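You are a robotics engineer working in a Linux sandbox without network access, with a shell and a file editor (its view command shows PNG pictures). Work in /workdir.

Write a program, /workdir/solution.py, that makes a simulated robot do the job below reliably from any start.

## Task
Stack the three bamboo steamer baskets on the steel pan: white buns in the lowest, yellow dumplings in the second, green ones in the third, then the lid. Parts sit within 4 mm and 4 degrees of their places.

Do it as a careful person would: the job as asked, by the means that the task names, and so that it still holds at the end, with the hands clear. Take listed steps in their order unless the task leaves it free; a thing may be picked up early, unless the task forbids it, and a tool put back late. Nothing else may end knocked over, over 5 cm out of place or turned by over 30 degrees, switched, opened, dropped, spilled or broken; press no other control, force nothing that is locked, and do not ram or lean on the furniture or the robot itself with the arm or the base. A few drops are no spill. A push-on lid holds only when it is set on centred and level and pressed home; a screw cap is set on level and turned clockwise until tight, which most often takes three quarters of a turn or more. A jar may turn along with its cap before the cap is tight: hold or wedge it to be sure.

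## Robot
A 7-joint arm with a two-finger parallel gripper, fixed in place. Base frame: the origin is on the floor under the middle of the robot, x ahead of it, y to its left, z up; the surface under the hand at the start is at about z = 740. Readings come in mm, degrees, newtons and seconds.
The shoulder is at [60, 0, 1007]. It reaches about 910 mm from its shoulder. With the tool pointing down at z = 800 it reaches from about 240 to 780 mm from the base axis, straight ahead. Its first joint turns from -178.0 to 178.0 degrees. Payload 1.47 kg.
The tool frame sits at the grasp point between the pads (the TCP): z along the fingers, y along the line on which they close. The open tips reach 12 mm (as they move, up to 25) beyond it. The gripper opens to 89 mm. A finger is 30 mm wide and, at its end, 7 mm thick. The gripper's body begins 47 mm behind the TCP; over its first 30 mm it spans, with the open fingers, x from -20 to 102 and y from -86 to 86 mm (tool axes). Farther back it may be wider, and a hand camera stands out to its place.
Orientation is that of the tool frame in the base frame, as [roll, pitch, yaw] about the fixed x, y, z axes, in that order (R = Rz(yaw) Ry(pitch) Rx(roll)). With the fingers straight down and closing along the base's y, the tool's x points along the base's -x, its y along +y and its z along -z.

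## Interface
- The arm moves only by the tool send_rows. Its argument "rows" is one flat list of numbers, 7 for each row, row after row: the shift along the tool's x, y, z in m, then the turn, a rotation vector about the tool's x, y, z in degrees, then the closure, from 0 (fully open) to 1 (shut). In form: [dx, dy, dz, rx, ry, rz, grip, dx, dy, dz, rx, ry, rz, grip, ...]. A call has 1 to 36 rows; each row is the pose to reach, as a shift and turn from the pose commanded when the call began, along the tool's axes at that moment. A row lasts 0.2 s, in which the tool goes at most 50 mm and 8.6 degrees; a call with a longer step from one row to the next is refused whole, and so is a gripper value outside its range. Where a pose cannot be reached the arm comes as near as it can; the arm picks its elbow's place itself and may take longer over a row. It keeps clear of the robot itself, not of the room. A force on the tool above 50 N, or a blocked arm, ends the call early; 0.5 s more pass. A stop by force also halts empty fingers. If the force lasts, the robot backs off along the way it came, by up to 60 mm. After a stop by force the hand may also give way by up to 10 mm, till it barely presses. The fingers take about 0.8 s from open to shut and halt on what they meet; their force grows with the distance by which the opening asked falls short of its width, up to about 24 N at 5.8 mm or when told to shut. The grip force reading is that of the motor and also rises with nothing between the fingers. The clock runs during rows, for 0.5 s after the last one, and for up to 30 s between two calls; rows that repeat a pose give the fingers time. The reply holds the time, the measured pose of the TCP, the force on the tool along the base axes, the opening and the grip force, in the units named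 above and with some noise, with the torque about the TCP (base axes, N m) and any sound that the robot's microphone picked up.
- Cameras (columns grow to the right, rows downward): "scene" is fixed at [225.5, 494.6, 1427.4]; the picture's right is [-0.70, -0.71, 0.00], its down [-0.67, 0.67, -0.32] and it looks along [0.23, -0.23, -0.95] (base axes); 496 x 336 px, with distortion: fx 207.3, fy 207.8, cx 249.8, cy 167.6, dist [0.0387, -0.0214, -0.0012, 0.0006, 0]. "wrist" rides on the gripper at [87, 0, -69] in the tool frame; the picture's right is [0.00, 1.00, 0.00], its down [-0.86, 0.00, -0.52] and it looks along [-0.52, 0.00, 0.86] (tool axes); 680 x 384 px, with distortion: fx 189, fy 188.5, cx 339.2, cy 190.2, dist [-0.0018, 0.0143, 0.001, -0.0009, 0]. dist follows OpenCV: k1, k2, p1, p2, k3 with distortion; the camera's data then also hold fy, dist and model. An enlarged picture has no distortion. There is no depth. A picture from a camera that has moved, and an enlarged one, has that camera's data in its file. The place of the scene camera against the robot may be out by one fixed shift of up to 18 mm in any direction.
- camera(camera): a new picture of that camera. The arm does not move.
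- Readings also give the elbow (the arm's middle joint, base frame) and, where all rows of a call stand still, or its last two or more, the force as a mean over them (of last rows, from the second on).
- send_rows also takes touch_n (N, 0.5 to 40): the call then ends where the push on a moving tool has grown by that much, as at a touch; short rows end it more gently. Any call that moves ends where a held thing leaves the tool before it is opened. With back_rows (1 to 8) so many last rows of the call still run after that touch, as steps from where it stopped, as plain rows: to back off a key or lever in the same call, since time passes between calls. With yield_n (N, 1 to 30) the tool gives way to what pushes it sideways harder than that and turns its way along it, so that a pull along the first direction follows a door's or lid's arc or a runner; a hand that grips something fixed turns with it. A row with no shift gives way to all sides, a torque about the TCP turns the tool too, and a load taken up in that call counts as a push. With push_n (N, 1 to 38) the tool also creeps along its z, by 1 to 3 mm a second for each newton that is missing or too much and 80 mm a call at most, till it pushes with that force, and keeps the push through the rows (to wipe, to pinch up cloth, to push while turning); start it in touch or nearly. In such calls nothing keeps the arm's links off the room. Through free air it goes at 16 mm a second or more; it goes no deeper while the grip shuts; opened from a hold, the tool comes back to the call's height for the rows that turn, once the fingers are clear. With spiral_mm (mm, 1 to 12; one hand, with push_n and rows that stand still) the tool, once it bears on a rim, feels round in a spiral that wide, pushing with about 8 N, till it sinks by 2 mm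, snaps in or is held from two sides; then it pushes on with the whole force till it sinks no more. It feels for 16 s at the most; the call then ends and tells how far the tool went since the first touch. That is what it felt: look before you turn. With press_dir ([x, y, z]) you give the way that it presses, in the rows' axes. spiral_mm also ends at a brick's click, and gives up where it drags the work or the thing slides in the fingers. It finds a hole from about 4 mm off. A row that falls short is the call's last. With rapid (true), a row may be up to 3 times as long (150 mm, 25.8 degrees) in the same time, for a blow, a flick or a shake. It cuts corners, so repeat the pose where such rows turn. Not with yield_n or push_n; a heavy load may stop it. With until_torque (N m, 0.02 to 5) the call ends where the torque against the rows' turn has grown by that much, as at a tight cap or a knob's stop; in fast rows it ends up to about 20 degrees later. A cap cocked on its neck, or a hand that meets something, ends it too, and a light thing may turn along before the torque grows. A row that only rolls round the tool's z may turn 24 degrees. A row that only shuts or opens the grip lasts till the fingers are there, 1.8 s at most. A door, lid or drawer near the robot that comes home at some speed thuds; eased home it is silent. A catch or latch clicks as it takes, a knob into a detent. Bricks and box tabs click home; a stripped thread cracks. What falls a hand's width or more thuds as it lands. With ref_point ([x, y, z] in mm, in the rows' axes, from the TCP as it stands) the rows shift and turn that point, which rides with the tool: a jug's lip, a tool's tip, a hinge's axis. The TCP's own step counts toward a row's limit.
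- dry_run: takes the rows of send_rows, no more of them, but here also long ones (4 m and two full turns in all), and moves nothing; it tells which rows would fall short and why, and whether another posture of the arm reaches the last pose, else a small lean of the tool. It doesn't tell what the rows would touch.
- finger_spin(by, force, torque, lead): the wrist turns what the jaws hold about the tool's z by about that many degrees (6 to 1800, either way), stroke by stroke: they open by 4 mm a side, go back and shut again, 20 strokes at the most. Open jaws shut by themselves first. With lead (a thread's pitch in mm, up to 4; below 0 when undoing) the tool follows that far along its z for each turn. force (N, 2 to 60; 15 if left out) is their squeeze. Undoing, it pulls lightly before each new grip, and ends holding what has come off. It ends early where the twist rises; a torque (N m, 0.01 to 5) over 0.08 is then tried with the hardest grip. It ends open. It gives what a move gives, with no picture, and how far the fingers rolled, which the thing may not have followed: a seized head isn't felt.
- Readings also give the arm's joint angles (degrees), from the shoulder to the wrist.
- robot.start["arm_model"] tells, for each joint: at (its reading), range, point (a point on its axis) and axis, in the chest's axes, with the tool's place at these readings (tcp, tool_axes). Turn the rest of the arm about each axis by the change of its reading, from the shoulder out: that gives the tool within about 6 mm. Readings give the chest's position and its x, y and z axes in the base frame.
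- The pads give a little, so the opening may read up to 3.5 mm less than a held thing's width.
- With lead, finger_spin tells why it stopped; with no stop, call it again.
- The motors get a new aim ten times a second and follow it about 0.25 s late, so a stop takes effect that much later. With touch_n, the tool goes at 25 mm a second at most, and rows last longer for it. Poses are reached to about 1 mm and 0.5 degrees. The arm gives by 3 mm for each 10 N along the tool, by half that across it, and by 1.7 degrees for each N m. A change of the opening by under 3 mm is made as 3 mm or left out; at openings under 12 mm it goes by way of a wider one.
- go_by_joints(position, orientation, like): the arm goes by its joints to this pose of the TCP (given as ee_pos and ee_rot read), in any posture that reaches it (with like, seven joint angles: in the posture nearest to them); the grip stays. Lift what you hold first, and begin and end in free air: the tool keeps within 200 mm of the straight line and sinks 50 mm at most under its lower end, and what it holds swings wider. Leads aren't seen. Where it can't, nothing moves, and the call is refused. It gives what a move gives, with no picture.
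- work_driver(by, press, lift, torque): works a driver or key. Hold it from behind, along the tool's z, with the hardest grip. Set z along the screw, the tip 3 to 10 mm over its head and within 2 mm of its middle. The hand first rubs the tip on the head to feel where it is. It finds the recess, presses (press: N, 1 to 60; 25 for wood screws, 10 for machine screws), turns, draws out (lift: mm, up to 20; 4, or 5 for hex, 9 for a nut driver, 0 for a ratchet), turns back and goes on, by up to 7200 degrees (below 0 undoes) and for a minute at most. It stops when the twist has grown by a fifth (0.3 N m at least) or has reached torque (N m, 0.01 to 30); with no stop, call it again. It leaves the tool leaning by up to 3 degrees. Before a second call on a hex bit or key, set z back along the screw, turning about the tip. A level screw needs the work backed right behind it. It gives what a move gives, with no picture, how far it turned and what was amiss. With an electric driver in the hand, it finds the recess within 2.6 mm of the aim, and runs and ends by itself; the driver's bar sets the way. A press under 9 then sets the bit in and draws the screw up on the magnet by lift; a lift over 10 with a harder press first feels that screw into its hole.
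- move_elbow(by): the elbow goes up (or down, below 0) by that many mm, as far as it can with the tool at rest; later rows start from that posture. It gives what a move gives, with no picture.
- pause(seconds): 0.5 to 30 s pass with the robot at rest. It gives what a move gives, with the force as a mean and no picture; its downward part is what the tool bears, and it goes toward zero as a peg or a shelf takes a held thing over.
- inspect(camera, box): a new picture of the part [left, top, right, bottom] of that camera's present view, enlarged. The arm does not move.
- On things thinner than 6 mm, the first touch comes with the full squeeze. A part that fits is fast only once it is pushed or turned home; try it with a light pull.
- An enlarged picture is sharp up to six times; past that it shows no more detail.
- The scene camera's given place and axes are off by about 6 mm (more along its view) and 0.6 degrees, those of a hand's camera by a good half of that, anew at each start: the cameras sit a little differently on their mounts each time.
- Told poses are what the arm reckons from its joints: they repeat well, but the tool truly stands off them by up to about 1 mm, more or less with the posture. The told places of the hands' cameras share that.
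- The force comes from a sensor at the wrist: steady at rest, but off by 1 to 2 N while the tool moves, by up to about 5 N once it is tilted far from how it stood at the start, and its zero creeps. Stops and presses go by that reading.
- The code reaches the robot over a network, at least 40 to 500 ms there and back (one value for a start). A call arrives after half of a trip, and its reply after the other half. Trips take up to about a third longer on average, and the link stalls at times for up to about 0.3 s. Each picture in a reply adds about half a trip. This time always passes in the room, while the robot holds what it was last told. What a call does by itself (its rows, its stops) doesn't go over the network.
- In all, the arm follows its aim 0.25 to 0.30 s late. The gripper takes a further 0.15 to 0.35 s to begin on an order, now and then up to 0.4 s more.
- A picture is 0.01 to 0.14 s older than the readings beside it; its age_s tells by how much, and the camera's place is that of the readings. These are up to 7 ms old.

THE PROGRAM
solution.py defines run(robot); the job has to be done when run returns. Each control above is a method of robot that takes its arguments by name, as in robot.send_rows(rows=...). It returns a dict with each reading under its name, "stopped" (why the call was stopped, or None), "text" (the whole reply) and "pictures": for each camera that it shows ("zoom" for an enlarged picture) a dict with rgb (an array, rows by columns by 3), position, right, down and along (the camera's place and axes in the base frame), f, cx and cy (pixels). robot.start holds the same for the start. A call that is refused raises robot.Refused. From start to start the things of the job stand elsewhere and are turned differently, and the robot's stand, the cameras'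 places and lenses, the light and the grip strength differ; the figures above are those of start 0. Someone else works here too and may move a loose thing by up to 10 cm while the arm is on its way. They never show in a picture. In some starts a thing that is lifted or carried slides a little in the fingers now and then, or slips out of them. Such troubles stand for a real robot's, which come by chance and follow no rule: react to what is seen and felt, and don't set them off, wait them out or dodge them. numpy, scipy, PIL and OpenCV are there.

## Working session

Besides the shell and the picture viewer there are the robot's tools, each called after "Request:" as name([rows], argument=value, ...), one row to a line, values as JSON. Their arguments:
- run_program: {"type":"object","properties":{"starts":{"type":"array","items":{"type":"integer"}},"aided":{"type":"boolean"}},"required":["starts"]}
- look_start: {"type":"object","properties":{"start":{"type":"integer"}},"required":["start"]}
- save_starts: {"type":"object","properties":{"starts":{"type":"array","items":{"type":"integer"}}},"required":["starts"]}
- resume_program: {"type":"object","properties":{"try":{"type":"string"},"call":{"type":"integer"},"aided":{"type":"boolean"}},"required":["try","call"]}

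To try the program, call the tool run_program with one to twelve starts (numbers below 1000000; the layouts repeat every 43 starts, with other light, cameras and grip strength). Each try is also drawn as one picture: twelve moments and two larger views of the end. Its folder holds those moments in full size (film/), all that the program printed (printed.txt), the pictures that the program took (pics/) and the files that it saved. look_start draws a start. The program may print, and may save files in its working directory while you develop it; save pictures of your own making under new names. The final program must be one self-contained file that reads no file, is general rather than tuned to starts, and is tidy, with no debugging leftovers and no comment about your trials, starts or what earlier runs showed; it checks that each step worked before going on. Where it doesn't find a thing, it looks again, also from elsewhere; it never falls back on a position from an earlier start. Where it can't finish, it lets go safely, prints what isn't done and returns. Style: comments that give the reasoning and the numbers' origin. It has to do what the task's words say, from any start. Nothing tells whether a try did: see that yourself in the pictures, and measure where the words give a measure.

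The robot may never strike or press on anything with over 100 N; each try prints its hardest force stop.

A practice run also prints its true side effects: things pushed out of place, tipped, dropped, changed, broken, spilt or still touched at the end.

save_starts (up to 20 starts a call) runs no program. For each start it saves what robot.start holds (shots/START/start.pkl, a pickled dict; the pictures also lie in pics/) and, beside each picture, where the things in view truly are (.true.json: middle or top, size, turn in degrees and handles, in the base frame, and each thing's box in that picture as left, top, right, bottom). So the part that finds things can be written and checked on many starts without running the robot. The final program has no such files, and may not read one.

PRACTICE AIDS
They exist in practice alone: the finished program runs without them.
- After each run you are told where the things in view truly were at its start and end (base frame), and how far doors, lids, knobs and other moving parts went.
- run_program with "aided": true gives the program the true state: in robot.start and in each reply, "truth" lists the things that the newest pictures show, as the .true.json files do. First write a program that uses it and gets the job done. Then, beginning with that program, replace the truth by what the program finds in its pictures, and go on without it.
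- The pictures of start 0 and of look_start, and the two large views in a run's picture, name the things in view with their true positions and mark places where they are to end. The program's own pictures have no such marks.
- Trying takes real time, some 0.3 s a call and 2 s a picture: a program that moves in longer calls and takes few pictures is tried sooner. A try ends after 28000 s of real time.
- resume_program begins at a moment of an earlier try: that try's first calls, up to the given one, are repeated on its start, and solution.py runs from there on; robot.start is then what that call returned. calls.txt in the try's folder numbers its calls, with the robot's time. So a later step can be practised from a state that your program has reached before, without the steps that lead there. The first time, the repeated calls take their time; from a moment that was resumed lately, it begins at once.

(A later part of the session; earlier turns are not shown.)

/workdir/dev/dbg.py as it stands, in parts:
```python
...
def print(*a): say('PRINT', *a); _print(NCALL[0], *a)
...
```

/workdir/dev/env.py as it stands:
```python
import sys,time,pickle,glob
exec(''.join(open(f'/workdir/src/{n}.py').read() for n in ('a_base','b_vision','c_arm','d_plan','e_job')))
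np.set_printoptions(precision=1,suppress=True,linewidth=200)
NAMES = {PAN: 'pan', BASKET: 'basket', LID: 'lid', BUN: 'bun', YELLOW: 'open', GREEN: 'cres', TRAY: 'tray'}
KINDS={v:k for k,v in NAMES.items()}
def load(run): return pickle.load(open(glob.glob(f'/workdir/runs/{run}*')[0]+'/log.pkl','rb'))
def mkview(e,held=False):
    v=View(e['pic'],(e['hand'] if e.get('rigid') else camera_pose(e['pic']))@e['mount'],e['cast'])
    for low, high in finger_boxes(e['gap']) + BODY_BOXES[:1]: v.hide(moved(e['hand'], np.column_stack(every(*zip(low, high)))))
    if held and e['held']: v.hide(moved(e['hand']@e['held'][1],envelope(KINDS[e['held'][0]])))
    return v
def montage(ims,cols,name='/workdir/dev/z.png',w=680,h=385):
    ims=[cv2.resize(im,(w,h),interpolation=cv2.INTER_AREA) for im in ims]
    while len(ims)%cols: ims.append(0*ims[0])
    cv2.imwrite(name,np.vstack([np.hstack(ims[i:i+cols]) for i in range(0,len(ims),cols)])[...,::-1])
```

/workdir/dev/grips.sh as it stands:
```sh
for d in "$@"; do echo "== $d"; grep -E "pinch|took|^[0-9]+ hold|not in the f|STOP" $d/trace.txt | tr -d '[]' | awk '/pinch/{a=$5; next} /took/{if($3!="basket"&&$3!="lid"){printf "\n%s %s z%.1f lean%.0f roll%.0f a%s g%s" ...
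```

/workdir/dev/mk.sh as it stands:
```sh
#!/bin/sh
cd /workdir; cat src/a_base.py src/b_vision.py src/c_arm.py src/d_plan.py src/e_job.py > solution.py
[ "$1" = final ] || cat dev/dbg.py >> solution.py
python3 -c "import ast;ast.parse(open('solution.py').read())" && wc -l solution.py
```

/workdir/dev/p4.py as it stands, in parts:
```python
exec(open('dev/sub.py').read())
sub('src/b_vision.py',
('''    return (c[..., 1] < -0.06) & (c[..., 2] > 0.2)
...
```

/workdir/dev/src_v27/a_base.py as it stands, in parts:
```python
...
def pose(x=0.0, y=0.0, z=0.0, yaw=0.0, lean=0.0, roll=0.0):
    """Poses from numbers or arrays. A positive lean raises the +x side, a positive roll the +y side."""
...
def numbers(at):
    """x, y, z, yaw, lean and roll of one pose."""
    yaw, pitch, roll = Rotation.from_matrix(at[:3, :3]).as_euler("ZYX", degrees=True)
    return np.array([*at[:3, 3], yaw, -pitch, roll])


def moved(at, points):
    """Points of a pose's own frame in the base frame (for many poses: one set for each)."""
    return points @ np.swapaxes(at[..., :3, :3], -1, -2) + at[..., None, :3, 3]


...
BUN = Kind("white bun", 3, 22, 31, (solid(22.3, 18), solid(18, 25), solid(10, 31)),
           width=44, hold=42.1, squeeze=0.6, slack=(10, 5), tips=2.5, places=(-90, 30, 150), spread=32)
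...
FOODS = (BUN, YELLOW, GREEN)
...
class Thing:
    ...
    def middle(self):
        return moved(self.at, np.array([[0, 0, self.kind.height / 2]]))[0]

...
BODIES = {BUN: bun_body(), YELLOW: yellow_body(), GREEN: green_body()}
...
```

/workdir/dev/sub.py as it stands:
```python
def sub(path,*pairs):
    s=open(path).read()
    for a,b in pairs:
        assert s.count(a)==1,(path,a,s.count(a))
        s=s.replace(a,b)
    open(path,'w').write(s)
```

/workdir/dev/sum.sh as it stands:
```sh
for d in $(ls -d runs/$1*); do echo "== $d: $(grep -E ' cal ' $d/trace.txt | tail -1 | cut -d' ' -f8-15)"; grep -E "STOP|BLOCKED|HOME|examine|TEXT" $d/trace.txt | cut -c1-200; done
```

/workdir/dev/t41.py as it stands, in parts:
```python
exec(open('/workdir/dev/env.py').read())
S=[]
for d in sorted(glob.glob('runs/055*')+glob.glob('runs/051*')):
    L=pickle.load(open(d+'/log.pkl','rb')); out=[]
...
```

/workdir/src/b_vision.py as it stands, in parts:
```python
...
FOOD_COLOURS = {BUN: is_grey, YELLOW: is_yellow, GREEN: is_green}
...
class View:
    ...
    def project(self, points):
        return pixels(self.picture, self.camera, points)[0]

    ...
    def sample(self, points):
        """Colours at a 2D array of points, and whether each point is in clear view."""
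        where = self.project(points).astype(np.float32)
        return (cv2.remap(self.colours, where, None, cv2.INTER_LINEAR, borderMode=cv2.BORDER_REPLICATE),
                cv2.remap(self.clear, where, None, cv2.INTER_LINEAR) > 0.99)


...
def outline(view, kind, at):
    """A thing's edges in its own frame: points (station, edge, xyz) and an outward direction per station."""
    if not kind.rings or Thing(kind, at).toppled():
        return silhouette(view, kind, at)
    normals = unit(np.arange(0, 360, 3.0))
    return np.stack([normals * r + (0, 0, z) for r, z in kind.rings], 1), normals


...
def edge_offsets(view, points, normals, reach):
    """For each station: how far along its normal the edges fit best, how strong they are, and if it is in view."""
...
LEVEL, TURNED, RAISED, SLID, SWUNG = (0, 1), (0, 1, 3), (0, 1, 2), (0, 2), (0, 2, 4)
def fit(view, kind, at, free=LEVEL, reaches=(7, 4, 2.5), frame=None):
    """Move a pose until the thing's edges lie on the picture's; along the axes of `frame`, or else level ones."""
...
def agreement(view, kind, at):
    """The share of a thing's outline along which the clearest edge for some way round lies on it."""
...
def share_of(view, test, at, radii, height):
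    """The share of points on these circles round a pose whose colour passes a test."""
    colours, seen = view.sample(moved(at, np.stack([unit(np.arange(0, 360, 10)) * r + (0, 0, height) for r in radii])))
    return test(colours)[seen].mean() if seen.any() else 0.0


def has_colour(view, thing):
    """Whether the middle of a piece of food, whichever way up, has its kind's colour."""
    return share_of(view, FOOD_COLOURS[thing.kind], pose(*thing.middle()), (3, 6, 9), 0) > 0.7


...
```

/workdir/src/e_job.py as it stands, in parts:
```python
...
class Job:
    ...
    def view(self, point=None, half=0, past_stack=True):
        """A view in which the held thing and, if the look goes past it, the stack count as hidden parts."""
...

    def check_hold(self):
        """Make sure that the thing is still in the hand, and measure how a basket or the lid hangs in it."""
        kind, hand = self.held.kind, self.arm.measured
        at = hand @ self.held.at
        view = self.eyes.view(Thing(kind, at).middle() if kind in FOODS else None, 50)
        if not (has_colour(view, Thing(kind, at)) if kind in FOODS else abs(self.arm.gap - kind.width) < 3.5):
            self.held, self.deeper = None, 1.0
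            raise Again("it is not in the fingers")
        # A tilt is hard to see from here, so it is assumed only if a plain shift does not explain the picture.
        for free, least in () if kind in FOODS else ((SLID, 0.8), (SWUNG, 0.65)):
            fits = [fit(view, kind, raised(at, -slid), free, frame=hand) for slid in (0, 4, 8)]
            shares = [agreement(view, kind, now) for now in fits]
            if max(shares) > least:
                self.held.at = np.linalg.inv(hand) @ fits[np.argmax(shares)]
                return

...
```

Request:
run_program(starts=[39,38,43,44,45,46,47,48], aided=true)

```text
start 39: the program ran to its end; ended at 784 s after 397 calls; force stops 0; side effects: none; picture: runs/058_start39/film.png
truly, at the start (base frame, mm): steel steamer pan middle [419.0, 454.0, 767.0], turned -7.0 degrees; bamboo basket middle [444.0, 179.0, 768.0], turned -49.0 degrees; pork bun middle [248.0, 710.0, 759.0], turned -51.0 degrees; pork bun middle [341.0, 628.0, 759.0], turned -39.0 degrees; pork bun middle [266.0, 637.0, 759.0], turned -27.0 degrees; bamboo basket middle [556.0, 323.0, 768.0], turned -20.0 degrees; open dumpling middle [195.0, 650.0, 760.0], turned -51.0 degrees; open dumpling middle [289.0, 568.0, 760.0], turned -39.0 degrees; open dumpling middle [151.0, 602.0, 760.0], turned -27.0 degrees; open dumpling middle [218.0, 581.0, 760.0], turned -15.0 degrees; bamboo basket middle [616.0, 86.0, 768.0], turned 22.0 degrees; crescent dumpling middle [233.0, 516.0, 758.0], turned -51.0 degrees; crescent dumpling middle [120.0, 538.0, 758.0], turned -39.0 degrees; crescent dumpling middle [181.0, 479.0, 758.0], turned -27.0 degrees; woven steamer lid middle [284.0, 328.0, 766.0], turned 131.0 degrees; red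 gift box right front ear middle [-117.0, 685.0, 741.0], turned to -0.0 degrees (shut 90.0, open 0.0)
truly, at the end (base frame, mm): steel steamer pan middle [419.0, 454.0, 767.0], turned -7.0 degrees; bamboo basket middle [418.0, 455.0, 912.0], turned -8.0 degrees; bamboo basket middle [418.0, 455.0, 814.0], turned -7.0 degrees; bamboo basket middle [419.0, 455.0, 863.0], turned -7.0 degrees; woven steamer lid middle [418.0, 454.0, 959.0], turned 172.0 degrees; dim sum leaflet middle [558.0, 663.0, 873.0], turned -47.0 degrees; blue dim sum tray middle [226.0, 590.0, 746.0], turned -41.0 degrees
truly, parts that move: red gift box right front ear turns from 90 (shut) to 0 (open) degrees: -0 at the start, -0 to -0 on the way, -0 at the end
397 Done: the steamer is stacked and closed.
calls 397 pics 100 real 369 cpu 25

start 38: the program ran to its end; ended at 846 s after 401 calls; force stops 0; side effects: none; picture: runs/058_start38/film.png
truly, at the start (base frame, mm): steel steamer pan middle [383.0, 489.0, 767.0], turned -7.0 degrees; bamboo basket middle [374.0, 238.0, 768.0], turned -48.0 degrees; pork bun middle [157.0, 762.0, 759.0], turned -41.0 degrees; pork bun middle [263.0, 698.0, 759.0], turned -29.0 degrees; pork bun middle [188.0, 693.0, 759.0], turned -17.0 degrees; bamboo basket middle [521.0, 358.0, 768.0], turned -20.0 degrees; open dumpling middle [116.0, 694.0, 760.0], turned -41.0 degrees; open dumpling middle [222.0, 629.0, 760.0], turned -29.0 degrees; open dumpling middle [80.0, 639.0, 760.0], turned -17.0 degrees; open dumpling middle [150.0, 630.0, 760.0], turned -5.0 degrees; bamboo basket middle [550.0, 176.0, 768.0], turned 8.0 degrees; crescent dumpling middle [176.0, 568.0, 758.0], turned -41.0 degrees; crescent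 dumpling middle [61.0, 570.0, 758.0], turned -29.0 degrees; crescent dumpling middle [132.0, 523.0, 758.0], turned -17.0 degrees; woven steamer lid middle [236.0, 363.0, 766.0], turned 140.0 degrees; blue dim sum tray middle [156.0, 640.0, 746.0], turned -31.0 degrees
truly, at the end (base frame, mm): steel steamer pan middle [383.0, 489.0, 767.0], turned -7.0 degrees; woven steamer lid middle [382.0, 490.0, 959.0], turned 173.0 degrees; dim sum leaflet middle [588.0, 649.0, 873.0], turned -46.0 degrees; blue dim sum tray middle [156.0, 640.0, 746.0], turned -31.0 degrees
355 green dumpling: it is not in the fingers; trying again
401 Done: the steamer is stacked and closed.
calls 401 pics 105 real 390 cpu 22

start 43: the program ran to its end; ended at 791 s after 363 calls; force stops 0; side effects: none; picture: runs/058_start43/film.png
truly, at the start (base frame, mm): steel steamer pan middle [489.0, 454.0, 767.0], turned -7.0 degrees; bamboo basket middle [493.0, 199.0, 768.0], turned -44.0 degrees; pork bun middle [278.0, 696.0, 759.0], turned -47.0 degrees; pork bun middle [377.0, 622.0, 759.0], turned -35.0 degrees; pork bun middle [302.0, 625.0, 759.0], turned -23.0 degrees; bamboo basket middle [642.0, 318.0, 768.0], turned -29.0 degrees; open dumpling middle [230.0, 632.0, 760.0], turned -47.0 degrees; open dumpling middle [329.0, 558.0, 760.0], turned -35.0 degrees; open dumpling middle [189.0, 581.0, 760.0], turned -23.0 degrees; open dumpling middle [258.0, 566.0, 760.0], turned -11.0 degrees; bamboo basket middle [722.0, 122.0, 768.0], turned 121.0 degrees; crescent dumpling middle [278.0, 501.0, 758.0], turned -47.0 degrees; crescent dumpling middle [163.0, 515.0, 758.0], turned -35.0 degrees; crescent dumpling middle [229.0, 460.0, 758.0],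 turned -23.0 degrees; woven steamer lid middle [359.0, 311.0, 766.0], turned 131.0 degrees; red gift box right front ear middle [-47.0, 685.0, 741.0], turned to -0.0 degrees (shut 90.0, open 0.0)
truly, at the end (base frame, mm): steel steamer pan middle [489.0, 454.0, 767.0], turned -7.0 degrees; bamboo basket middle [489.0, 455.0, 912.0], turned -8.0 degrees; bamboo basket middle [489.0, 454.0, 863.0], turned -6.0 degrees; bamboo basket middle [489.0, 454.0, 814.0], turned 173.0 degrees; woven steamer lid middle [489.0, 455.0, 959.0], turned 172.0 degrees; dim sum leaflet middle [684.0, 600.0, 873.0], turned -43.0 degrees; blue dim sum tray middle [265.0, 575.0, 746.0], turned -37.0 degrees
truly, parts that move: red gift box right front ear turns from 90 (shut) to 0 (open) degrees: -0 at the start, -0 to -0 on the way, -0 at the end
363 Done: the steamer is stacked and closed.
calls 363 pics 102 real 368 cpu 24

start 44: the program ran to its end; ended at 984 s after 425 calls; force stops 0; side effects: none; picture: runs/058_start44/film.png
truly, at the start (base frame, mm): steel steamer pan middle [489.0, 525.0, 767.0], turned -7.0 degrees; bamboo basket middle [468.0, 276.0, 768.0], turned -43.0 degrees; pork bun middle [284.0, 731.0, 759.0], turned -57.0 degrees; pork bun middle [368.0, 640.0, 759.0], turned -45.0 degrees; pork bun middle [294.0, 656.0, 759.0], turned -33.0 degrees; bamboo basket middle [615.0, 394.0, 768.0], turned -41.0 degrees; open dumpling middle [225.0, 676.0, 760.0], turned -57.0 degrees; open dumpling middle [309.0, 585.0, 760.0], turned -45.0 degrees; open dumpling middle [176.0, 634.0, 760.0], turned -33.0 degrees; open dumpling middle [240.0, 606.0, 760.0], turned -21.0 degrees; bamboo basket middle [659.0, 221.0, 768.0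], turned 5.0 degrees; crescent dumpling middle [248.0, 539.0, 758.0], turned -57.0 degrees; crescent dumpling middle [138.0, 573.0, 758.0], turned -45.0 degrees; crescent dumpling middle [193.0, 507.0, 758.0], turned -33.0 degrees; woven steamer lid middle [355.0, 396.0, 766.0], turned 141.0 degrees
truly, at the end (base frame, mm): steel steamer pan middle [489.0, 525.0, 767.0], turned -7.0 degrees; bamboo basket middle [490.0, 525.0, 912.0], turned -6.0 degrees; bamboo basket middle [489.0, 524.0, 814.0], turned -6.0 degrees; bamboo basket middle [490.0, 525.0, 863.0], turned -7.0 degrees; woven steamer lid middle [491.0, 525.0, 959.0], turned 173.0 degrees; blue dim sum tray middle [249.0, 614.0, 746.0], turned -47.0 degrees; dim sum leaflet middle [692.0, 685.0, 873.0], turned -46.0 degrees
95 white bun: stopped in row 22: the held thing left the tool; the commanded pose is now the measured one; trying again
425 Done: the steamer is stacked and closed.
calls 425 pics 103 real 443 cpu 22

start 45: the program ran to its end; ended at 747 s after 367 calls; force stops 0; side effects: none; picture: runs/058_start45/film.png
truly, at the start (base frame, mm): steel steamer pan middle [454.0, 419.0, 767.0], turned -7.0 degrees; bamboo basket middle [457.0, 175.0, 768.0], turned -45.0 degrees; pork bun middle [239.0, 683.0, 759.0], turned -42.0 degrees; pork bun middle [344.0, 618.0, 759.0], turned -30.0 degrees; pork bun middle [269.0, 614.0, 759.0], turned -18.0 degrees; bamboo basket middle [592.0, 288.0, 768.0], turned -20.0 degrees; open dumpling middle [197.0, 615.0, 760.0], turned -42.0 degrees; open dumpling middle [302.0, 550.0, 760.0], turned -30.0 degrees; open dumpling middle [161.0, 561.0, 760.0], turned -18.0 degrees; open dumpling middle [230.0, 551.0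, 760.0], turned -6.0 degrees; bamboo basket middle [637.0, 116.0, 768.0], turned 10.0 degrees; crescent dumpling middle [256.0, 489.0, 758.0], turned -42.0 degrees; crescent dumpling middle [141.0, 492.0, 758.0], turned -30.0 degrees; crescent dumpling middle [211.0, 444.0, 758.0], turned -18.0 degrees; woven steamer lid middle [316.0, 300.0, 766.0], turned 135.0 degrees; blue dim sum tray middle [236.0, 561.0, 746.0], turned -32.0 degrees
truly, at the end (base frame, mm): steel steamer pan middle [454.0, 419.0, 767.0], turned -7.0 degrees; bamboo basket middle [453.0, 420.0, 912.0], turned -8.0 degrees; bamboo basket middle [453.0, 419.0, 814.0], turned -7.0 degrees; bamboo basket middle [453.0, 419.0, 863.0], turned -7.0 degrees; woven steamer lid middle [454.0, 419.0, 959.0], turned 172.0 degrees; dim sum leaflet middle [608.0, 615.0, 873.0], turned -48.0 degrees; blue dim sum tray middle [236.0, 561.0, 746.0], turned -32.0 degrees
367 Done: the steamer is stacked and closed.
calls 367 pics 102 real 354 cpu 26

start 46: the program ran to its end; ended at 692 s after 358 calls; force stops 0; side effects: none; picture: runs/058_start46/film.png
truly, at the start (base frame, mm): steel steamer pan middle [525.0, 419.0, 767.0], turned -7.0 degrees; bamboo basket middle [510.0, 165.0, 768.0], turned -49.0 degrees; pork bun middle [328.0, 645.0, 759.0], turned -53.0 degrees; pork bun middle [418.0, 560.0, 759.0], turned -41.0 degrees; pork bun middle [344.0, 571.0, 759.0], turned -29.0 degrees; bamboo basket middle [663.0, 288.0, 768.0], turned -20.0 degrees; open dumpling middle [273.0, 587.0, 760.0], turned -53.0 degrees; open dumpling middle [363.0, 502.0, 760.0], turned -41.0 degrees; open dumpling middle [227.0, 541.0, 760.0], turned -29.0 degrees; open dumpling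 middle [293.0, 518.0, 760.0], turned -17.0 degrees; bamboo basket middle [704.0, 107.0, 768.0], turned 5.0 degrees; crescent dumpling middle [306.0, 452.0, 758.0], turned -53.0 degrees; crescent dumpling middle [193.0, 478.0, 758.0], turned -41.0 degrees; crescent dumpling middle [252.0, 417.0, 758.0], turned -29.0 degrees; woven steamer lid middle [382.0, 309.0, 766.0], turned 136.0 degrees; red gift box right front ear middle [-11.0, 650.0, 741.0], turned to -0.0 degrees (shut 90.0, open 0.0)
truly, at the end (base frame, mm): steel steamer pan middle [525.0, 419.0, 767.0], turned -7.0 degrees; bamboo basket middle [524.0, 419.0, 912.0], turned -7.0 degrees; bamboo basket middle [526.0, 417.0, 814.0], turned -7.0 degrees; bamboo basket middle [526.0, 418.0, 863.0], turned -7.0 degrees; woven steamer lid middle [526.0, 419.0, 959.0], turned 173.0 degrees; dim sum leaflet middle [649.0, 634.0, 873.0], turned -43.0 degrees; blue dim sum tray middle [301.0, 526.0, 746.0], turned -43.0 degrees
truly, parts that move: red gift box right front ear turns from 90 (shut) to 0 (open) degrees: -0 at the start, -0 to -0 on the way, -0 at the end
358 Done: the steamer is stacked and closed.
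calls 358 pics 96 real 331 cpu 21

start 47: the program ran to its end; ended at 813 s after 419 calls; force stops 0; side effects: none; picture: runs/058_start47/film.png
truly, at the start (base frame, mm): steel steamer pan middle [454.0, 489.0, 767.0], turned -7.0 degrees; bamboo basket middle [442.0, 237.0, 768.0], turned -41.0 degrees; pork bun middle [294.0, 728.0, 759.0], turned -63.0 degrees; pork bun middle [368.0, 629.0, 759.0], turned -51.0 degrees; pork bun middle [296.0, 653.0, 759.0], turned -39.0 degrees; bamboo basket middle [596.0, 357.0, 768.0], turned -23.0 degrees; open dumpling middle [229.0, 681.0, 760.0], turned -63.0 degrees; open dumpling middle [303.0, 581.0, 760.0], turned -51.0 degrees; open dumpling middle [176.0, 643.0, 760.0], turned -39.0 degrees; open dumpling middle [237.0, 609.0, 760.0], turned -27.0 degrees; bamboo basket middle [689.0, 177.0, 768.0], turned 64.0 degrees; crescent dumpling middle [238.0, 541.0, 758.0], turned -63.0 degrees; crescent dumpling middle [132.0, 587.0, 758.0], turned -51.0 degrees; crescent dumpling middle [180.0, 516.0, 758.0], turned -39.0 degrees; woven steamer lid middle [310.0, 367.0, 766.0], turned 139.0 degrees; red gift box right front ear middle [-82.0, 720.0, 741.0], turned to -0.0 degrees (shut 90.0, open 0.0)
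truly, at the end (base frame, mm): steel steamer pan middle [454.0, 489.0, 767.0], turned -7.0 degrees; bamboo basket middle [454.0, 489.0, 912.0], turned -6.0 degrees; bamboo basket middle [455.0, 489.0, 863.0], turned -6.0 degrees; bamboo basket middle [455.0, 488.0, 814.0], turned 174.0 degrees; woven steamer lid middle [455.0, 490.0, 959.0], turned 173.0 degrees; dim sum leaflet middle [652.0, 648.0, 873.0], turned -44.0 degrees; blue dim sum tray middle [246.0, 616.0, 746.0], turned -53.0 degrees
truly, parts that move: red gift box right front ear turns from 90 (shut) to 0 (open) degrees: -0 at the start, -0 to -0 on the way, -0 at the end
140 white bun: it met something on the way down; trying again
141 Putting it back: it is not in the fingers
162 Standing a white bun on a free spot first.
400 lid: it is no longer where it was; trying again
419 Done: the steamer is stacked and closed.
calls 419 pics 118 real 398 cpu 29

start 48: the program ran to its end; ended at 869 s after 372 calls; force stops 0; side effects: none; picture: runs/058_start48/film.png
truly, at the start (base frame, mm): steel steamer pan middle [419.0, 383.0, 767.0], turned -7.0 degrees; bamboo basket middle [422.0, 139.0, 768.0], turned -45.0 degrees; pork bun middle [216.0, 635.0, 759.0], turned -53.0 degrees; pork bun middle [307.0, 551.0, 759.0], turned -41.0 degrees; pork bun middle [232.0, 562.0, 759.0], turned -29.0 degrees; bamboo basket middle [556.0, 252.0, 768.0], turned -20.0 degrees; open dumpling middle [162.0, 576.0, 760.0], turned -53.0 degrees; open dumpling middle [253.0, 492.0, 760.0], turned -41.0 degrees; open dumpling middle [116.0, 530.0, 760.0], turned -29.0 degrees; open dumpling middle [182.0, 507.0, 760.0], turned -17.0 degrees; bamboo basket middle [625.0, 29.0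, 768.0], turned 135.0 degrees; crescent dumpling middle [196.0, 441.0, 758.0], turned -53.0 degrees; crescent dumpling middle [83.0, 466.0, 758.0], turned -41.0 degrees; crescent dumpling middle [143.0, 405.0, 758.0], turned -29.0 degrees; woven steamer lid middle [259.0, 292.0, 766.0], turned 136.0 degrees; blue dim sum tray middle [190.0, 516.0, 746.0], turned -43.0 degrees
truly, at the end (base frame, mm): steel steamer pan middle [419.0, 383.0, 767.0], turned -7.0 degrees; bamboo basket middle [419.0, 384.0, 912.0], turned -7.0 degrees; bamboo basket middle [419.0, 383.0, 863.0], turned -6.0 degrees; bamboo basket middle [417.0, 384.0, 814.0], turned 173.0 degrees; woven steamer lid middle [419.0, 383.0, 959.0], turned 173.0 degrees; dim sum leaflet middle [566.0, 568.0, 873.0], turned -47.0 degrees; blue dim sum tray middle [190.0, 516.0, 746.0], turned -43.0 degrees
372 Done: the steamer is stacked and closed.
calls 372 pics 101 real 387 cpu 25
```

```bash
cd /workdir; sh dev/sum.sh 058; awk '$1>=118 && $1<=200 || /^     /&&p {print; p=1; next} {p=0}' runs/058_start47/trace.txt | cut -c1-190; sh dev/grips.sh runs/058_start38 | grep cres; awk '$1>=80 && $1<=125 {print}' runs/058_start44/trace.txt | cut -c1-190
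```

```text
== runs/058_start38: miss 0.11 [-0.63, 5.91, 4.46, -0.24, -0.07, 0.02]
107 STOP stopped in row 2: the held thing left the tool; the commanded pose is now the measured one [-0.2, -0.4, -0.2] 41.2
150 STOP stopped in row 2: the held thing left the tool; the commanded pose is now the measured one [-0.1, -0.3, 0.2] 51.6
== runs/058_start39: miss 0.12 [-2.84, -0.07, 11.95, 0.27, 0.07, 0.12]
76 STOP stopped in row 2: the held thing left the tool; the commanded pose is now the measured one [0.0, 0.1, 0.7] 51.6
106 STOP stopped in row 2: the held thing left the tool; the commanded pose is now the measured one [0.3, 0.4, 0.0] 42.0
114 STOP stopped in row 2: the held thing left the tool; the commanded pose is now the measured one [0.3, 0.5, 0.3] 42.0
151 STOP stopped in row 2: the held thing left the tool; the commanded pose is now the measured one [0.4, 0.4, 0.3] 42.0
215 STOP stopped in row 2: the held thing left the tool; the commanded pose is now the measured one [0.3, 0.3, 0.1] 31.6
== runs/058_start43: miss 0.08 [4.58, 1.98, -5.01, -0.08, -0.39, 0.05]
122 STOP stopped in row 2: the held thing left the tool; the commanded pose is now the measured one [0.0, -0.1, -0.2] 42.2
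130 STOP stopped in row 2: the held thing left the tool; the commanded pose is now the measured one [-0.1, -0.2, 0.1] 44.5
131 STOP stopped in row 2: the held thing left the tool; the commanded pose is now the measured one [0.0, -0.1, -0.2] 41.5
== runs/058_start44: miss 0.11 [-2.98, -0.13, -5.44, 0.18, 0.03, -0.07]
95 STOP stopped in row 22: the held thing left the tool; the commanded pose is now the measured one [0.1, 0.3, 0.0] 42.4
139 STOP stopped in row 1: the held thing left the tool; the commanded pose is now the measured one [-0.3, 0.1, 0.6] 40.9
175 STOP stopped in row 2: the held thing left the tool; the commanded pose is now the measured one [-0.1, 0.3, 0.4] 46.0
226 STOP stopped in row 2: the held thing left the tool; the commanded pose is now the measured one [-0.3, 0.2, 0.5] 31.5
248 STOP stopped in row 2: the held thing left the tool; the commanded pose is now the measured one [-0.1, 0.2, 0.2] 31.9
== runs/058_start45: miss 0.12 [-1.34, -0.41, 2.94, 0.39, -0.2, 0.11]
136 STOP stopped in row 2: the held thing left the tool; the commanded pose is now the measured one [-0.3, -0.2, -0.1] 42.1
== runs/058_start46: miss 0.11 [1.96, 3.05, -1.4, -0.06, -0.07, -0.16]
126 STOP stopped in row 2: the held thing left the tool; the commanded pose is now the measured one [0.4, -0.1, -0.5] 41.4
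190 STOP stopped in row 2: the held thing left the tool; the commanded pose is now the measured one [0.4, 0.0, -0.2] 31.8
== runs/058_start47: miss 0.15 [-0.9, 2.92, -6.36, -0.33, 0.14, 0.09]
77 STOP stopped in row 2: the held thing left the tool; the commanded pose is now the measured one [-0.2, 0.3, -0.4] 42.1
153 examine [464.1 507.5 812.5] (array([468.6, 507.3, 819.2]), 'err [ 1.6 -0.7 -0.8] yaw 0.0 tilt 48.5/40')
251 STOP stopped in row 2: the held thing left the tool; the commanded pose is now the measured one [-0.5, 0.8, -0.1] 31.2
== runs/058_start48: miss 0.13 [-3.44, -1.82, 1.5, -0.01, -0.12, -0.17]
188 STOP stopped in row 2: the held thing left the tool; the commanded pose is now the measured one [0.7, -0.1, -0.8] 31.2
233 STOP stopped in row 2: the held thing left the tool; the commanded pose is now the measured one [0.4, -0.3, -1.2] 32.0
120 review bun top err [ 1.  -0.3  0.5] yaw 0.2 tilt 0.0/0 
     miss bun 1.5 rad 0.1 tan 0.6 dz 0.0 turn 0.0 pan 1.0 err [ 0.3 -0.3  0.5] yaw 0.0 tilt 0.0/0 
     miss bun 1.2 rad 0.1 tan -0.2 dz 0.0 turn 0.0 pan 1.0 err [1.3 0.3 0.5] yaw 0.0 tilt 0.0/0
122 fetch bun [296.3 653.1 744.    0. ] err [0.3 0.1 0.5] yaw 0.0 tilt 0.0/0
122 grip cost 2.7 
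126   down short -0.3  [-0.4, 0.3, -0.2] [298.8 652.  771.3 -45.1  -5.   -0.1] tw -115 st 610 xy 0.7
132   pinch True asked 42.1 42.5 0.9
132 took bun [298.7 652.  771.5 -45.   -5.1   0.4] tw -115 st 608 gap 42.5 F 0.9 width 44.0
135 hold 42.1 0.2 err [16.5 -7.6 57.8] yaw 0.0 tilt 4.8/43
136   offset [ 0.6 -0.   0. ] raised [ 0.5 -0.   0.1]
140   down short 32.1 touch [-1.1, 0.3, 0.4] [ 481.6  500.   858.5 -157.4  -10.    -0.2] tw 153 st 547 xy 0.7
140 PRINT white bun: it met something on the way down; trying again
141 PRINT Putting it back: it is not in the fingers
153 examine [464.1 507.5 812.5] (array([468.6, 507.3, 819.2]), 'err [ 1.6 -0.7 -0.8] yaw 0.0 tilt 48.5/40')
153 review bun top err [ 1.4 -0.5  0.5] yaw 0.2 tilt 0.0/0 
     miss bun 2.4 rad 1.2 tan 0.8 dz 0.0 turn 0.0 pan 1.0 err [0.7 0.5 0.5] yaw 0.0 tilt 0.0/0 
     miss bun 2.4 rad 1.5 tan 1.3 dz 0.0 turn 0.0 pan 1.0 err [ 1.7 -0.3  0.5] yaw 0.0 tilt 0.0/0 
     miss bun 26.9 rad -22.3 tan -14.3 dz 11.9 turn 0.0 pan 1.0 err [ 1.6 -0.7 -0.8] yaw 0.0 tilt 48.5/40
153 grip cost 21.1 
156   down short -1.0  [-0.8, 0.3, -0.1] [ 468.6  508.5  829.6 -157.4   -9.9    0.1] tw 151 st 543 xy 0.5
162   pinch True asked 41.9 42.5 0.5
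162 took bun [ 468.6  508.5  829.7 -156.9   -9.9    0.1] tw 152 st 543 gap 42.5 F 0.5 width 43.8
162 PRINT Standing a white bun on a free spot first.
165   down short -0.1  [0.6, 0.3, 0.3] [296.7 646.7 775.3 -50.3 -30.   -0. ] tw -120 st 562 xy 0.4
166   release tilt 29 err [0.2 2.2 4.9] yaw 0.0 tilt 29.5/0
171 scan [296.2 649.2 740. ] [('lid', 317, 366), ('basket', 442, 237), ('basket', 596, 357), ('tray', 248, 616), ('bun', 297, 647), ('open', 305, 582), ('open', 238, 609), ('open', 178, 644)
173 review bun top err [ 1.  -0.5  0.5] yaw 0.2 tilt 0.0/0 
     miss bun 2.4 rad 1.2 tan 0.8 dz 0.0 turn 0.0 pan 1.0 err [0.4 0.5 0.5] yaw 0.0 tilt 0.0/0 
     miss bun 2.3 rad 1.4 tan 1.3 dz 0.0 turn 0.0 pan 1.0 err [ 1.3 -0.3  0.5] yaw 0.0 tilt 0.0/0
175 fetch bun [296.5 646.9 744.    0. ] err [ 0.5 -0.1  0.5] yaw 0.0 tilt 0.0/0
175 grip cost 2.7 
179   down short -1.0  [-0.5, 0.5, 0.0] [298.3 645.7 770.6 -30.   -5.3   0.1] tw -100 st 609 xy 0.2
185   pinch True asked 42.1 42.5 0.7
185 took bun [298.3 645.7 770.8 -30.   -5.3   0.1] tw -100 st 609 gap 42.5 F 0.7 width 44.0
188 hold 42.5 0.4 err [ 0.9 -0.9  1.1] yaw 0.0 tilt 4.8/4
189   offset [ 0.4 -0.1  0. ] raised [ 0.4 -0.1  0.1]
191   down short -0.4  [-0.6, 0.1, -0.3] [ 481.9  499.2  825.3 -157.1  -10.5    0.1] tw 153 st 542 xy 0.2
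196 review bun top err [ 1.  -0.4  0.5] yaw 0.2 tilt 0.0/0 
     miss bun 2.4 rad 1.2 tan 0.8 dz 0.0 turn 0.0 pan 1.0 err [0.3 0.5 0.5] yaw 0.0 tilt 0.0/0 
     miss bun 2.3 rad 1.4 tan 1.2 dz 0.0 turn 0.0 pan 1.0 err [ 1.4 -0.2  0.5] yaw 0.0 tilt 0.0/0 
     miss bun 1.2 rad -0.1 tan 0.2 dz 0.0 turn 0.0 pan 1.0 err [0.1 0.  0.5] yaw 0.0 tilt 0.0/0
198 review basket top err [ 1.2 -0.4  0.5] yaw 0.2 tilt 0.0/0
200 fetch basket [596.1 356.3 740.  -23.4] err [ 0.1 -0.7  0.5] yaw -0.4 tilt 0.0/0
200 grip cost 0.0 
310 cres z771.0 lean-0 roll-0 a26.9 g27.6 ok(0.5 0.4 -0.7 tilt 10.3/11)
331 cres z770.9 lean-0 roll0 a26.9 g27.2 ok(-0. 0.5 0. tilt 10.1/10)
353 cres z772.4 lean-0 roll-4 a26.9 g27.6 LOST
374 cres z771.0 lean0 roll4 a26.9 g27.6 ok(-0.5 -0.5 -0.8 tilt 10.0/10)
82 review bun top err [-0.4  0.2  0.5] yaw 0.3 tilt 0.0/0 
84 fetch bun [366.5 639.7 744.    0. ] err [-1.5 -0.3  0.5] yaw 0.0 tilt 0.0/0
84 grip cost 4.4 
88   down short -0.5  [0.2, 0.6, 0.0] [369.7 638.9 771.1 135.1   4.9   0. ] tw 71 st 628 xy 0.3
94   pinch True asked 42.1 42.4 0.7
94 took bun [369.8 639.  771.6 135.    4.9  -0.1] tw 71 st 627 gap 42.4 F 0.7 width 44.0
95 STOP stopped in row 22: the held thing left the tool; the commanded pose is now the measured one [0.1, 0.3, 0.0] 42.4
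95 PRINT white bun: stopped in row 22: the held thing left the tool; the commanded pose is now the measured one; trying again
96 hold 42.4 0.1 err [-0.7  0.5 -0.3] yaw 0.0 tilt 0.1/0
98   down short 0.1  [0.2, 0.5, 0.0] [369.7 638.7 771.7 134.8   4.7   0. ] tw 71 st 628 xy 0.3
102 review bun top err [-0.4 -0.1  0.5] yaw 0.3 tilt 0.0/0 
104 fetch bun [367.  640.2 744.    0. ] err [-2.   0.2  0.5] yaw 0.0 tilt 0.0/0
104 grip cost 6.0 
108   down short 0.6  [-0.1, -0.1, 0.6] [ 361.2  640.4  772.2 -179.9   -4.9   -0. ] tw 115 st 623 xy 0.9
```

```bash
cd /workdir; cat > dev/t42.py <<'E'
exec(open('/workdir/dev/env.py').read())
R={}; ims=[]
for d in sorted(glob.glob('runs/058*')+glob.glob('runs/055*')+glob.glob('runs/051*')+glob.glob('runs/054*')):
    for e in pickle.load(open(d+'/log.pkl','rb')):
        if 'check_hold' not in e['who'][-2:] or not e['held'] or KINDS[e['held'][0]] not in FOODS: continue
        kind=KINDS[e['held'][0]]; at=e['hand']@e['held'][1]; v=mkview(e); th=Thing(kind,at)
        T=[t for t in e['truth'] or [] if NAMES[kind] in t['name']]
        dist=min([np.linalg.norm(th.middle()-t['centre']) for t in T] or [99])
        f=fit(v,kind,at,SLID,frame=e['hand']); sh=numbers(np.linalg.inv(at)@f)[:3]
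        own,n=outline(v,kind,at); seen=edge_offsets(v,moved(at,own),n@at[:3,:3].T,4)[2].mean()
        R.setdefault((kind.name,dist<12),[]).append((has_colour(v,th),agreement(v,kind,at),agreement(v,kind,f),np.linalg.norm(sh),seen,dist,share_of(v,FOOD_COLOURS[kind],pose(*th.middle()),(12,),0)))
        if dist>=12 and has_colour(v,th) or (len(ims)<3 and dist<12 and e['call']>100*len(ims)+50):
            im=e['pic']['rgb'].copy()
            for p in v.project(moved(at,own)).reshape(-1,2): cv2.circle(im,tuple(p.astype(int).tolist()),1,(255,0,0),-1)
            ims.append(im); print(d,e['call'],dist)
np.set_printoptions(precision=2)
for k,v in R.items():
    v=np.array(v,float); print(k,len(v)); print(np.percentile(v,(0,5,50,95,100),axis=0) if k[1] else v)
montage(ims,2)
E
python3 dev/t42.py
```

```text
runs/051_start24 78 1.1358284736949238
runs/051_start24 162 0.8819605213557696
runs/051_start24 276 0.6332286189348862
runs/058_start47 135 60.601065218792314
('white bun', np.True_) 95
[[ 1.    0.21  0.58  0.8   0.35  0.23  1.  ]
 [ 1.    0.54  0.74  1.82  0.4   0.4   1.  ]
 [ 1.    0.88  0.91  4.19  0.53  0.86  1.  ]
 [ 1.    1.    1.    7.82  0.56  2.64  1.  ]
 [ 1.    1.    1.   10.86  0.56  4.81  1.  ]]
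('yellow dumpling', np.True_) 119
[[ 1.    0.29  0.27  1.89  0.51  0.15  0.89]
 [ 1.    0.51  0.4   3.63  0.54  0.27  0.94]
 [ 1.    0.81  0.79 10.34  0.57  0.69  0.97]
 [ 1.    1.    0.97 29.63  0.59  1.36  1.  ]
 [ 1.    1.    1.   34.39  0.62  2.02  1.  ]]
('green dumpling', np.True_) 82
[[ 1.    0.92  0.71  0.18  0.46  0.11  0.85]
 [ 1.    0.92  0.9   0.4   0.47  0.33  0.9 ]
 [ 1.    0.97  0.97  1.73  0.49  0.82  0.97]
 [ 1.    1.    1.    7.25  0.5   1.95  1.  ]
 [ 1.    1.    1.   10.07  0.53  2.52  1.  ]]
('yellow dumpling', np.False_) 2
[[  0.     0.38   0.31   1.14   0.56 245.47   0.03]
 [  0.     0.49   0.45  29.46   0.56  78.82   0.  ]]
('white bun', np.False_) 3
[[ 0.    0.18  0.17 25.69  0.53 67.99  0.28]
 [ 1.    0.44  0.53  6.04  0.47 60.6   0.75]
 [ 0.    0.38  0.31  4.36  0.42 32.32  0.  ]]
('green dumpling', np.False_) 6
[[ 0.    0.    0.    5.17  0.47 86.49  0.  ]
 [ 0.    0.    0.   10.46  0.51 85.9   0.  ]
 [ 0.    0.    0.    5.41  0.49 86.16  0.  ]
 [ 0.    0.    0.   28.61  0.51 85.81  0.  ]
 [ 0.    0.    0.    0.99  0.49 87.06  0.  ]
 [ 0.    0.    0.    9.    0.5  87.18  0.  ]]
```

View /workdir/dev/z.png

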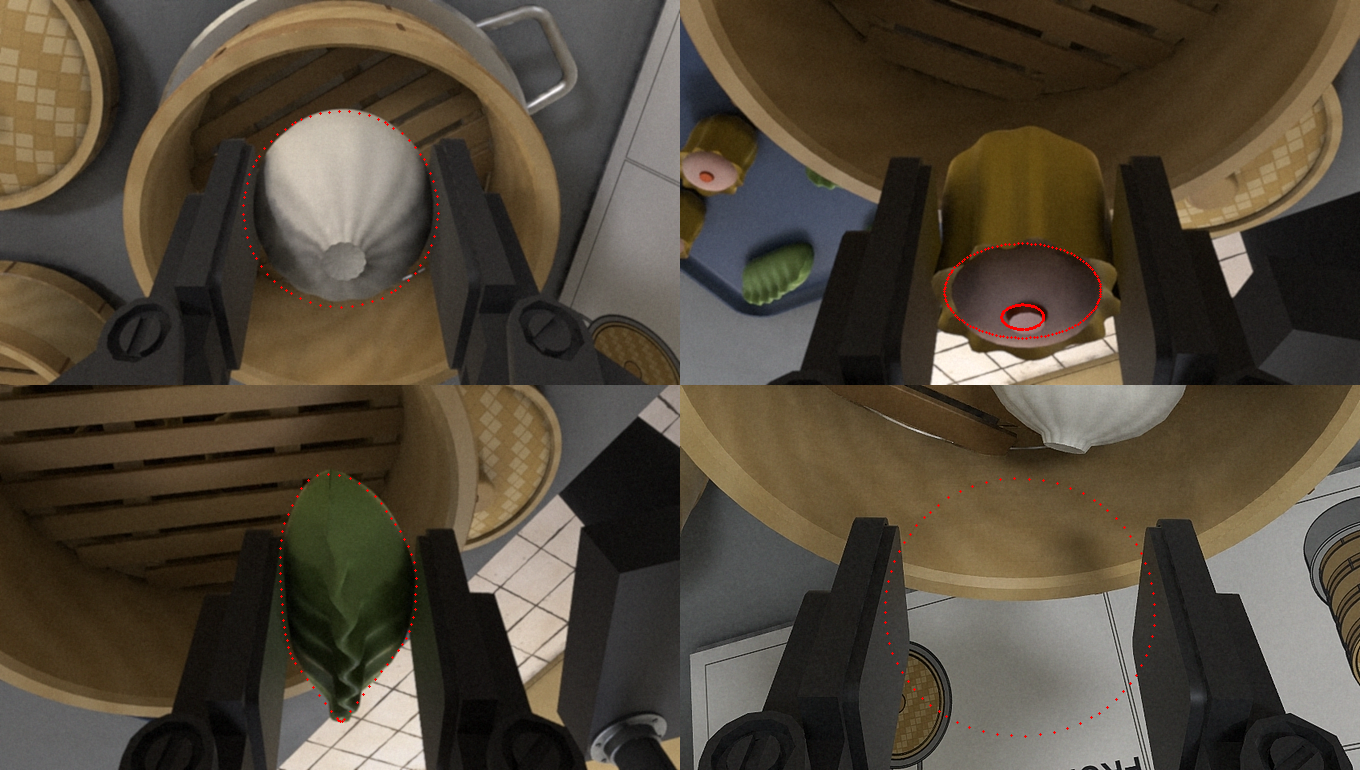

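```bash
cd /workdir; cat > dev/t42.py <<'E'
exec(open('/workdir/dev/env.py').read())
R={}; ims=[]
def sh(v,th,k):
    p=th.middle()+k*(moved(th.at,BODIES[th.kind])-th.middle()); c,seen=v.sample(p[None]); return FOOD_COLOURS[th.kind](c)[seen].mean()
for d in sorted(glob.glob('runs/058*')+glob.glob('runs/055*')+glob.glob('runs/051*')+glob.glob('runs/054*')):
    for e in pickle.load(open(d+'/log.pkl','rb')):
        if 'check_hold' not in e['who'][-2:] or not e['held'] or KINDS[e['held'][0]] not in FOODS: continue
        kind=KINDS[e['held'][0]]; at=e['hand']@e['held'][1]; v=mkview(e); th=Thing(kind,at)
        T=[t for t in e['truth'] or [] if NAMES[kind] in t['name']]
        dist=min([np.linalg.norm(th.middle()-t['centre']) for t in T] or [99])
        R.setdefault((kind.name,dist<12),[]).append([sh(v,th,k) for k in (.5,.6,.7,.8)])
np.set_printoptions(precision=2)
for k,v in R.items():
    v=np.array(v,float); print(k,len(v)); print(np.percentile(v,(0,5,50),axis=0) if k[1] else v.max(0))
E
python3 dev/t42.py; cat dev/t30.py
```

```text
('white bun', np.True_) 95
[[1.   1.   1.   0.91]
 [1.   1.   1.   0.99]
 [1.   1.   1.   1.  ]]
('yellow dumpling', np.True_) 119
[[0.92 0.92 0.91 0.83]
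 [0.93 0.93 0.92 0.88]
 [0.97 0.96 0.95 0.93]]
('green dumpling', np.True_) 82
[[0.99 0.99 0.97 0.97]
 [1.   0.99 0.99 0.97]
 [1.   1.   1.   0.99]]
('yellow dumpling', np.False_) 2
[0.02 0.03 0.02 0.02]
('white bun', np.False_) 3
[0.81 0.79 0.77 0.74]
('green dumpling', np.False_) 6
[0. 0. 0. 0.]
exec(open('dev/env.py').read())
K={k.name:k for k in FOODS}; rng=np.random.default_rng(0)
for d in sorted(glob.glob('runs/052_*')):
    D=pickle.load(open(d+'/log.pkl','rb'))
    for i in sorted({e['i'] for e in D}):
        E=[e for e in D if e['i']==i]; kind=K[E[0]['kind']]; t=E[0]['t']; c=np.array(t['centre'],float)
        v=mkview(E[0]); base=np.r_[c[:2],c[2]-16]
        P=patches(v,kind,base,150); F=find(v,kind,base,30)
        p=min(P,key=lambda p:np.linalg.norm(p-c)) if P else None
        s=f"{kind.name[:6]} {t['tilt']} where {E[0]['where']} patches {len(P)} off {p-c if P else None} upright {sum(apart(f,pose(*c))<15 for f in F)}"
        if len(E)==4 and P:
            views=[mkview(e) for e in E[1:]]; B=[u for u in E[0]['truth'] if 'basket' in u['name'] and np.linalg.norm(u['centre'][:2]-c[:2])<62]
            for v in views:
                for u in B: v.clear*=v.cover(np.array(u['centre'])+(0,0,28.5)+62*unit(np.arange(0,360,10)))
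            p[2]=(B[0]['centre'][2]-28.5+11 if B else 742)+kind.height/2; t0=time.time(); at=find_any_way_up(views,kind,p)
            s+=' none' if at is None else ' fit %.0f %s ag %s %.1fs'%(tilt_of(at),Thing(kind,at).middle()-c,np.array([agreement(v,kind,at) for v in views])*100,time.time()-t0)
            s+=' false '+str([find_any_way_up(views,k,p+o) is not None for k,o in ((BUN,(40,0,0)),(BUN,(0,-40,0)),(YELLOW,(-40,0,0)))])
        if t['tilt']>3: print(s)
```

```bash
cd /workdir; python3 - <<'E'
exec(open('dev/sub.py').read())
sub('src/b_vision.py',
('''    """Whether the middle of a piece of food, whichever way up, has its kind's colour."""
    return share_of(view, FOOD_COLOURS[thing.kind], pose(*thing.middle()), (3, 6, 9), 0) > 0.7
''','''    """Whether a piece of food, whichever way up, has its kind's colour well within its outline."""
    colours, seen = view.sample(0.3 * thing.middle() + 0.7 * moved(thing.at, BODIES[thing.kind])[None])
    # Much else is as grey as a bun, so its test is the strictest.
    return seen.any() and FOOD_COLOURS[thing.kind](colours)[seen].mean() > (0.85 if thing.kind is BUN else 0.65)
'''))
E
python3 dev/t30.py 2>&1 | cut -c1-200
```

```text
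yellow 90 where 2 patches 2 off [3.5 0.5 0. ] upright 0 fit 91 [-0.3  0.8  0.6] ag [100.   93.1  81.9] 0.9s false [False, False, False]
green  119 where 0 patches 3 off [-3.  0. -2.] upright 0 fit 120 [0.3 0.7 1.1] ag [100. 100. 100.] 0.9s false [False, False, False]
yellow 90 where 2 patches 3 off [ 6.5 -5.5  0. ] upright 0 fit 91 [-0.   0.5  2.1] ag [88.5 91.7 95.5] 0.9s false [False, False, False]
white  125 where 1 patches 3 off [-5.   2.  -0.5] upright 0 fit 120 [0.3 0.1 1.2] ag [ 81.9  94.4 100. ] 0.8s false [False, False, False]
green  119 where 0 patches 2 off [ 2. -1. -2.] upright 0 fit 118 [-0.2 -0.1  1.7] ag [100. 100. 100.] 0.9s false [False, False, False]
yellow 90 where 1 patches 2 off [-0.5 -0.5  0. ] upright 0 fit 92 [-0.2  0.   1.2] ag [88.9 97.2 88.9] 0.9s false [False, False, False]
green  93 where 2 patches 2 off [ 1.  1. -2.] upright 0 fit 91 [-0.6 -0.9  0.5] ag [ 84.7 100.  100. ] 0.9s false [False, False, False]
white  159 where 1 patches 3 off [ 1.   2.  -0.5] upright 0 fit 155 [-0.4  0.3  1.4] ag [98.  91.1 94.4] 0.9s false [False, False, False]
green  119 where 1 patches 1 off [-3. -2. -2.] upright 0 fit 121 [-0.4  0.7  0.2] ag [ 69.4 100.   93.8] 0.9s false [False, False, False]
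white  148 where 1 patches 2 off [-4.   2.  -0.5] upright 0 fit 140 [-0.2  0.2  0.7] ag [87.5 87.5 90.3] 0.9s false [False, False, False]
yellow 90 where 2 patches 2 off [-0.5  1.5  0. ] upright 0 fit 93 [0.3 0.3 1.6] ag [90.9 91.7 89.6] 0.9s false [False, False, False]
yellow 90 where 0 patches 5 off [-1.5 -1.5  0. ] upright 0
```

```bash
cd /workdir; cp src/*.py dev/src_v27/; sh dev/mk.sh; cat dev/e25.py >> solution.py
```

```text
1764 solution.py
```

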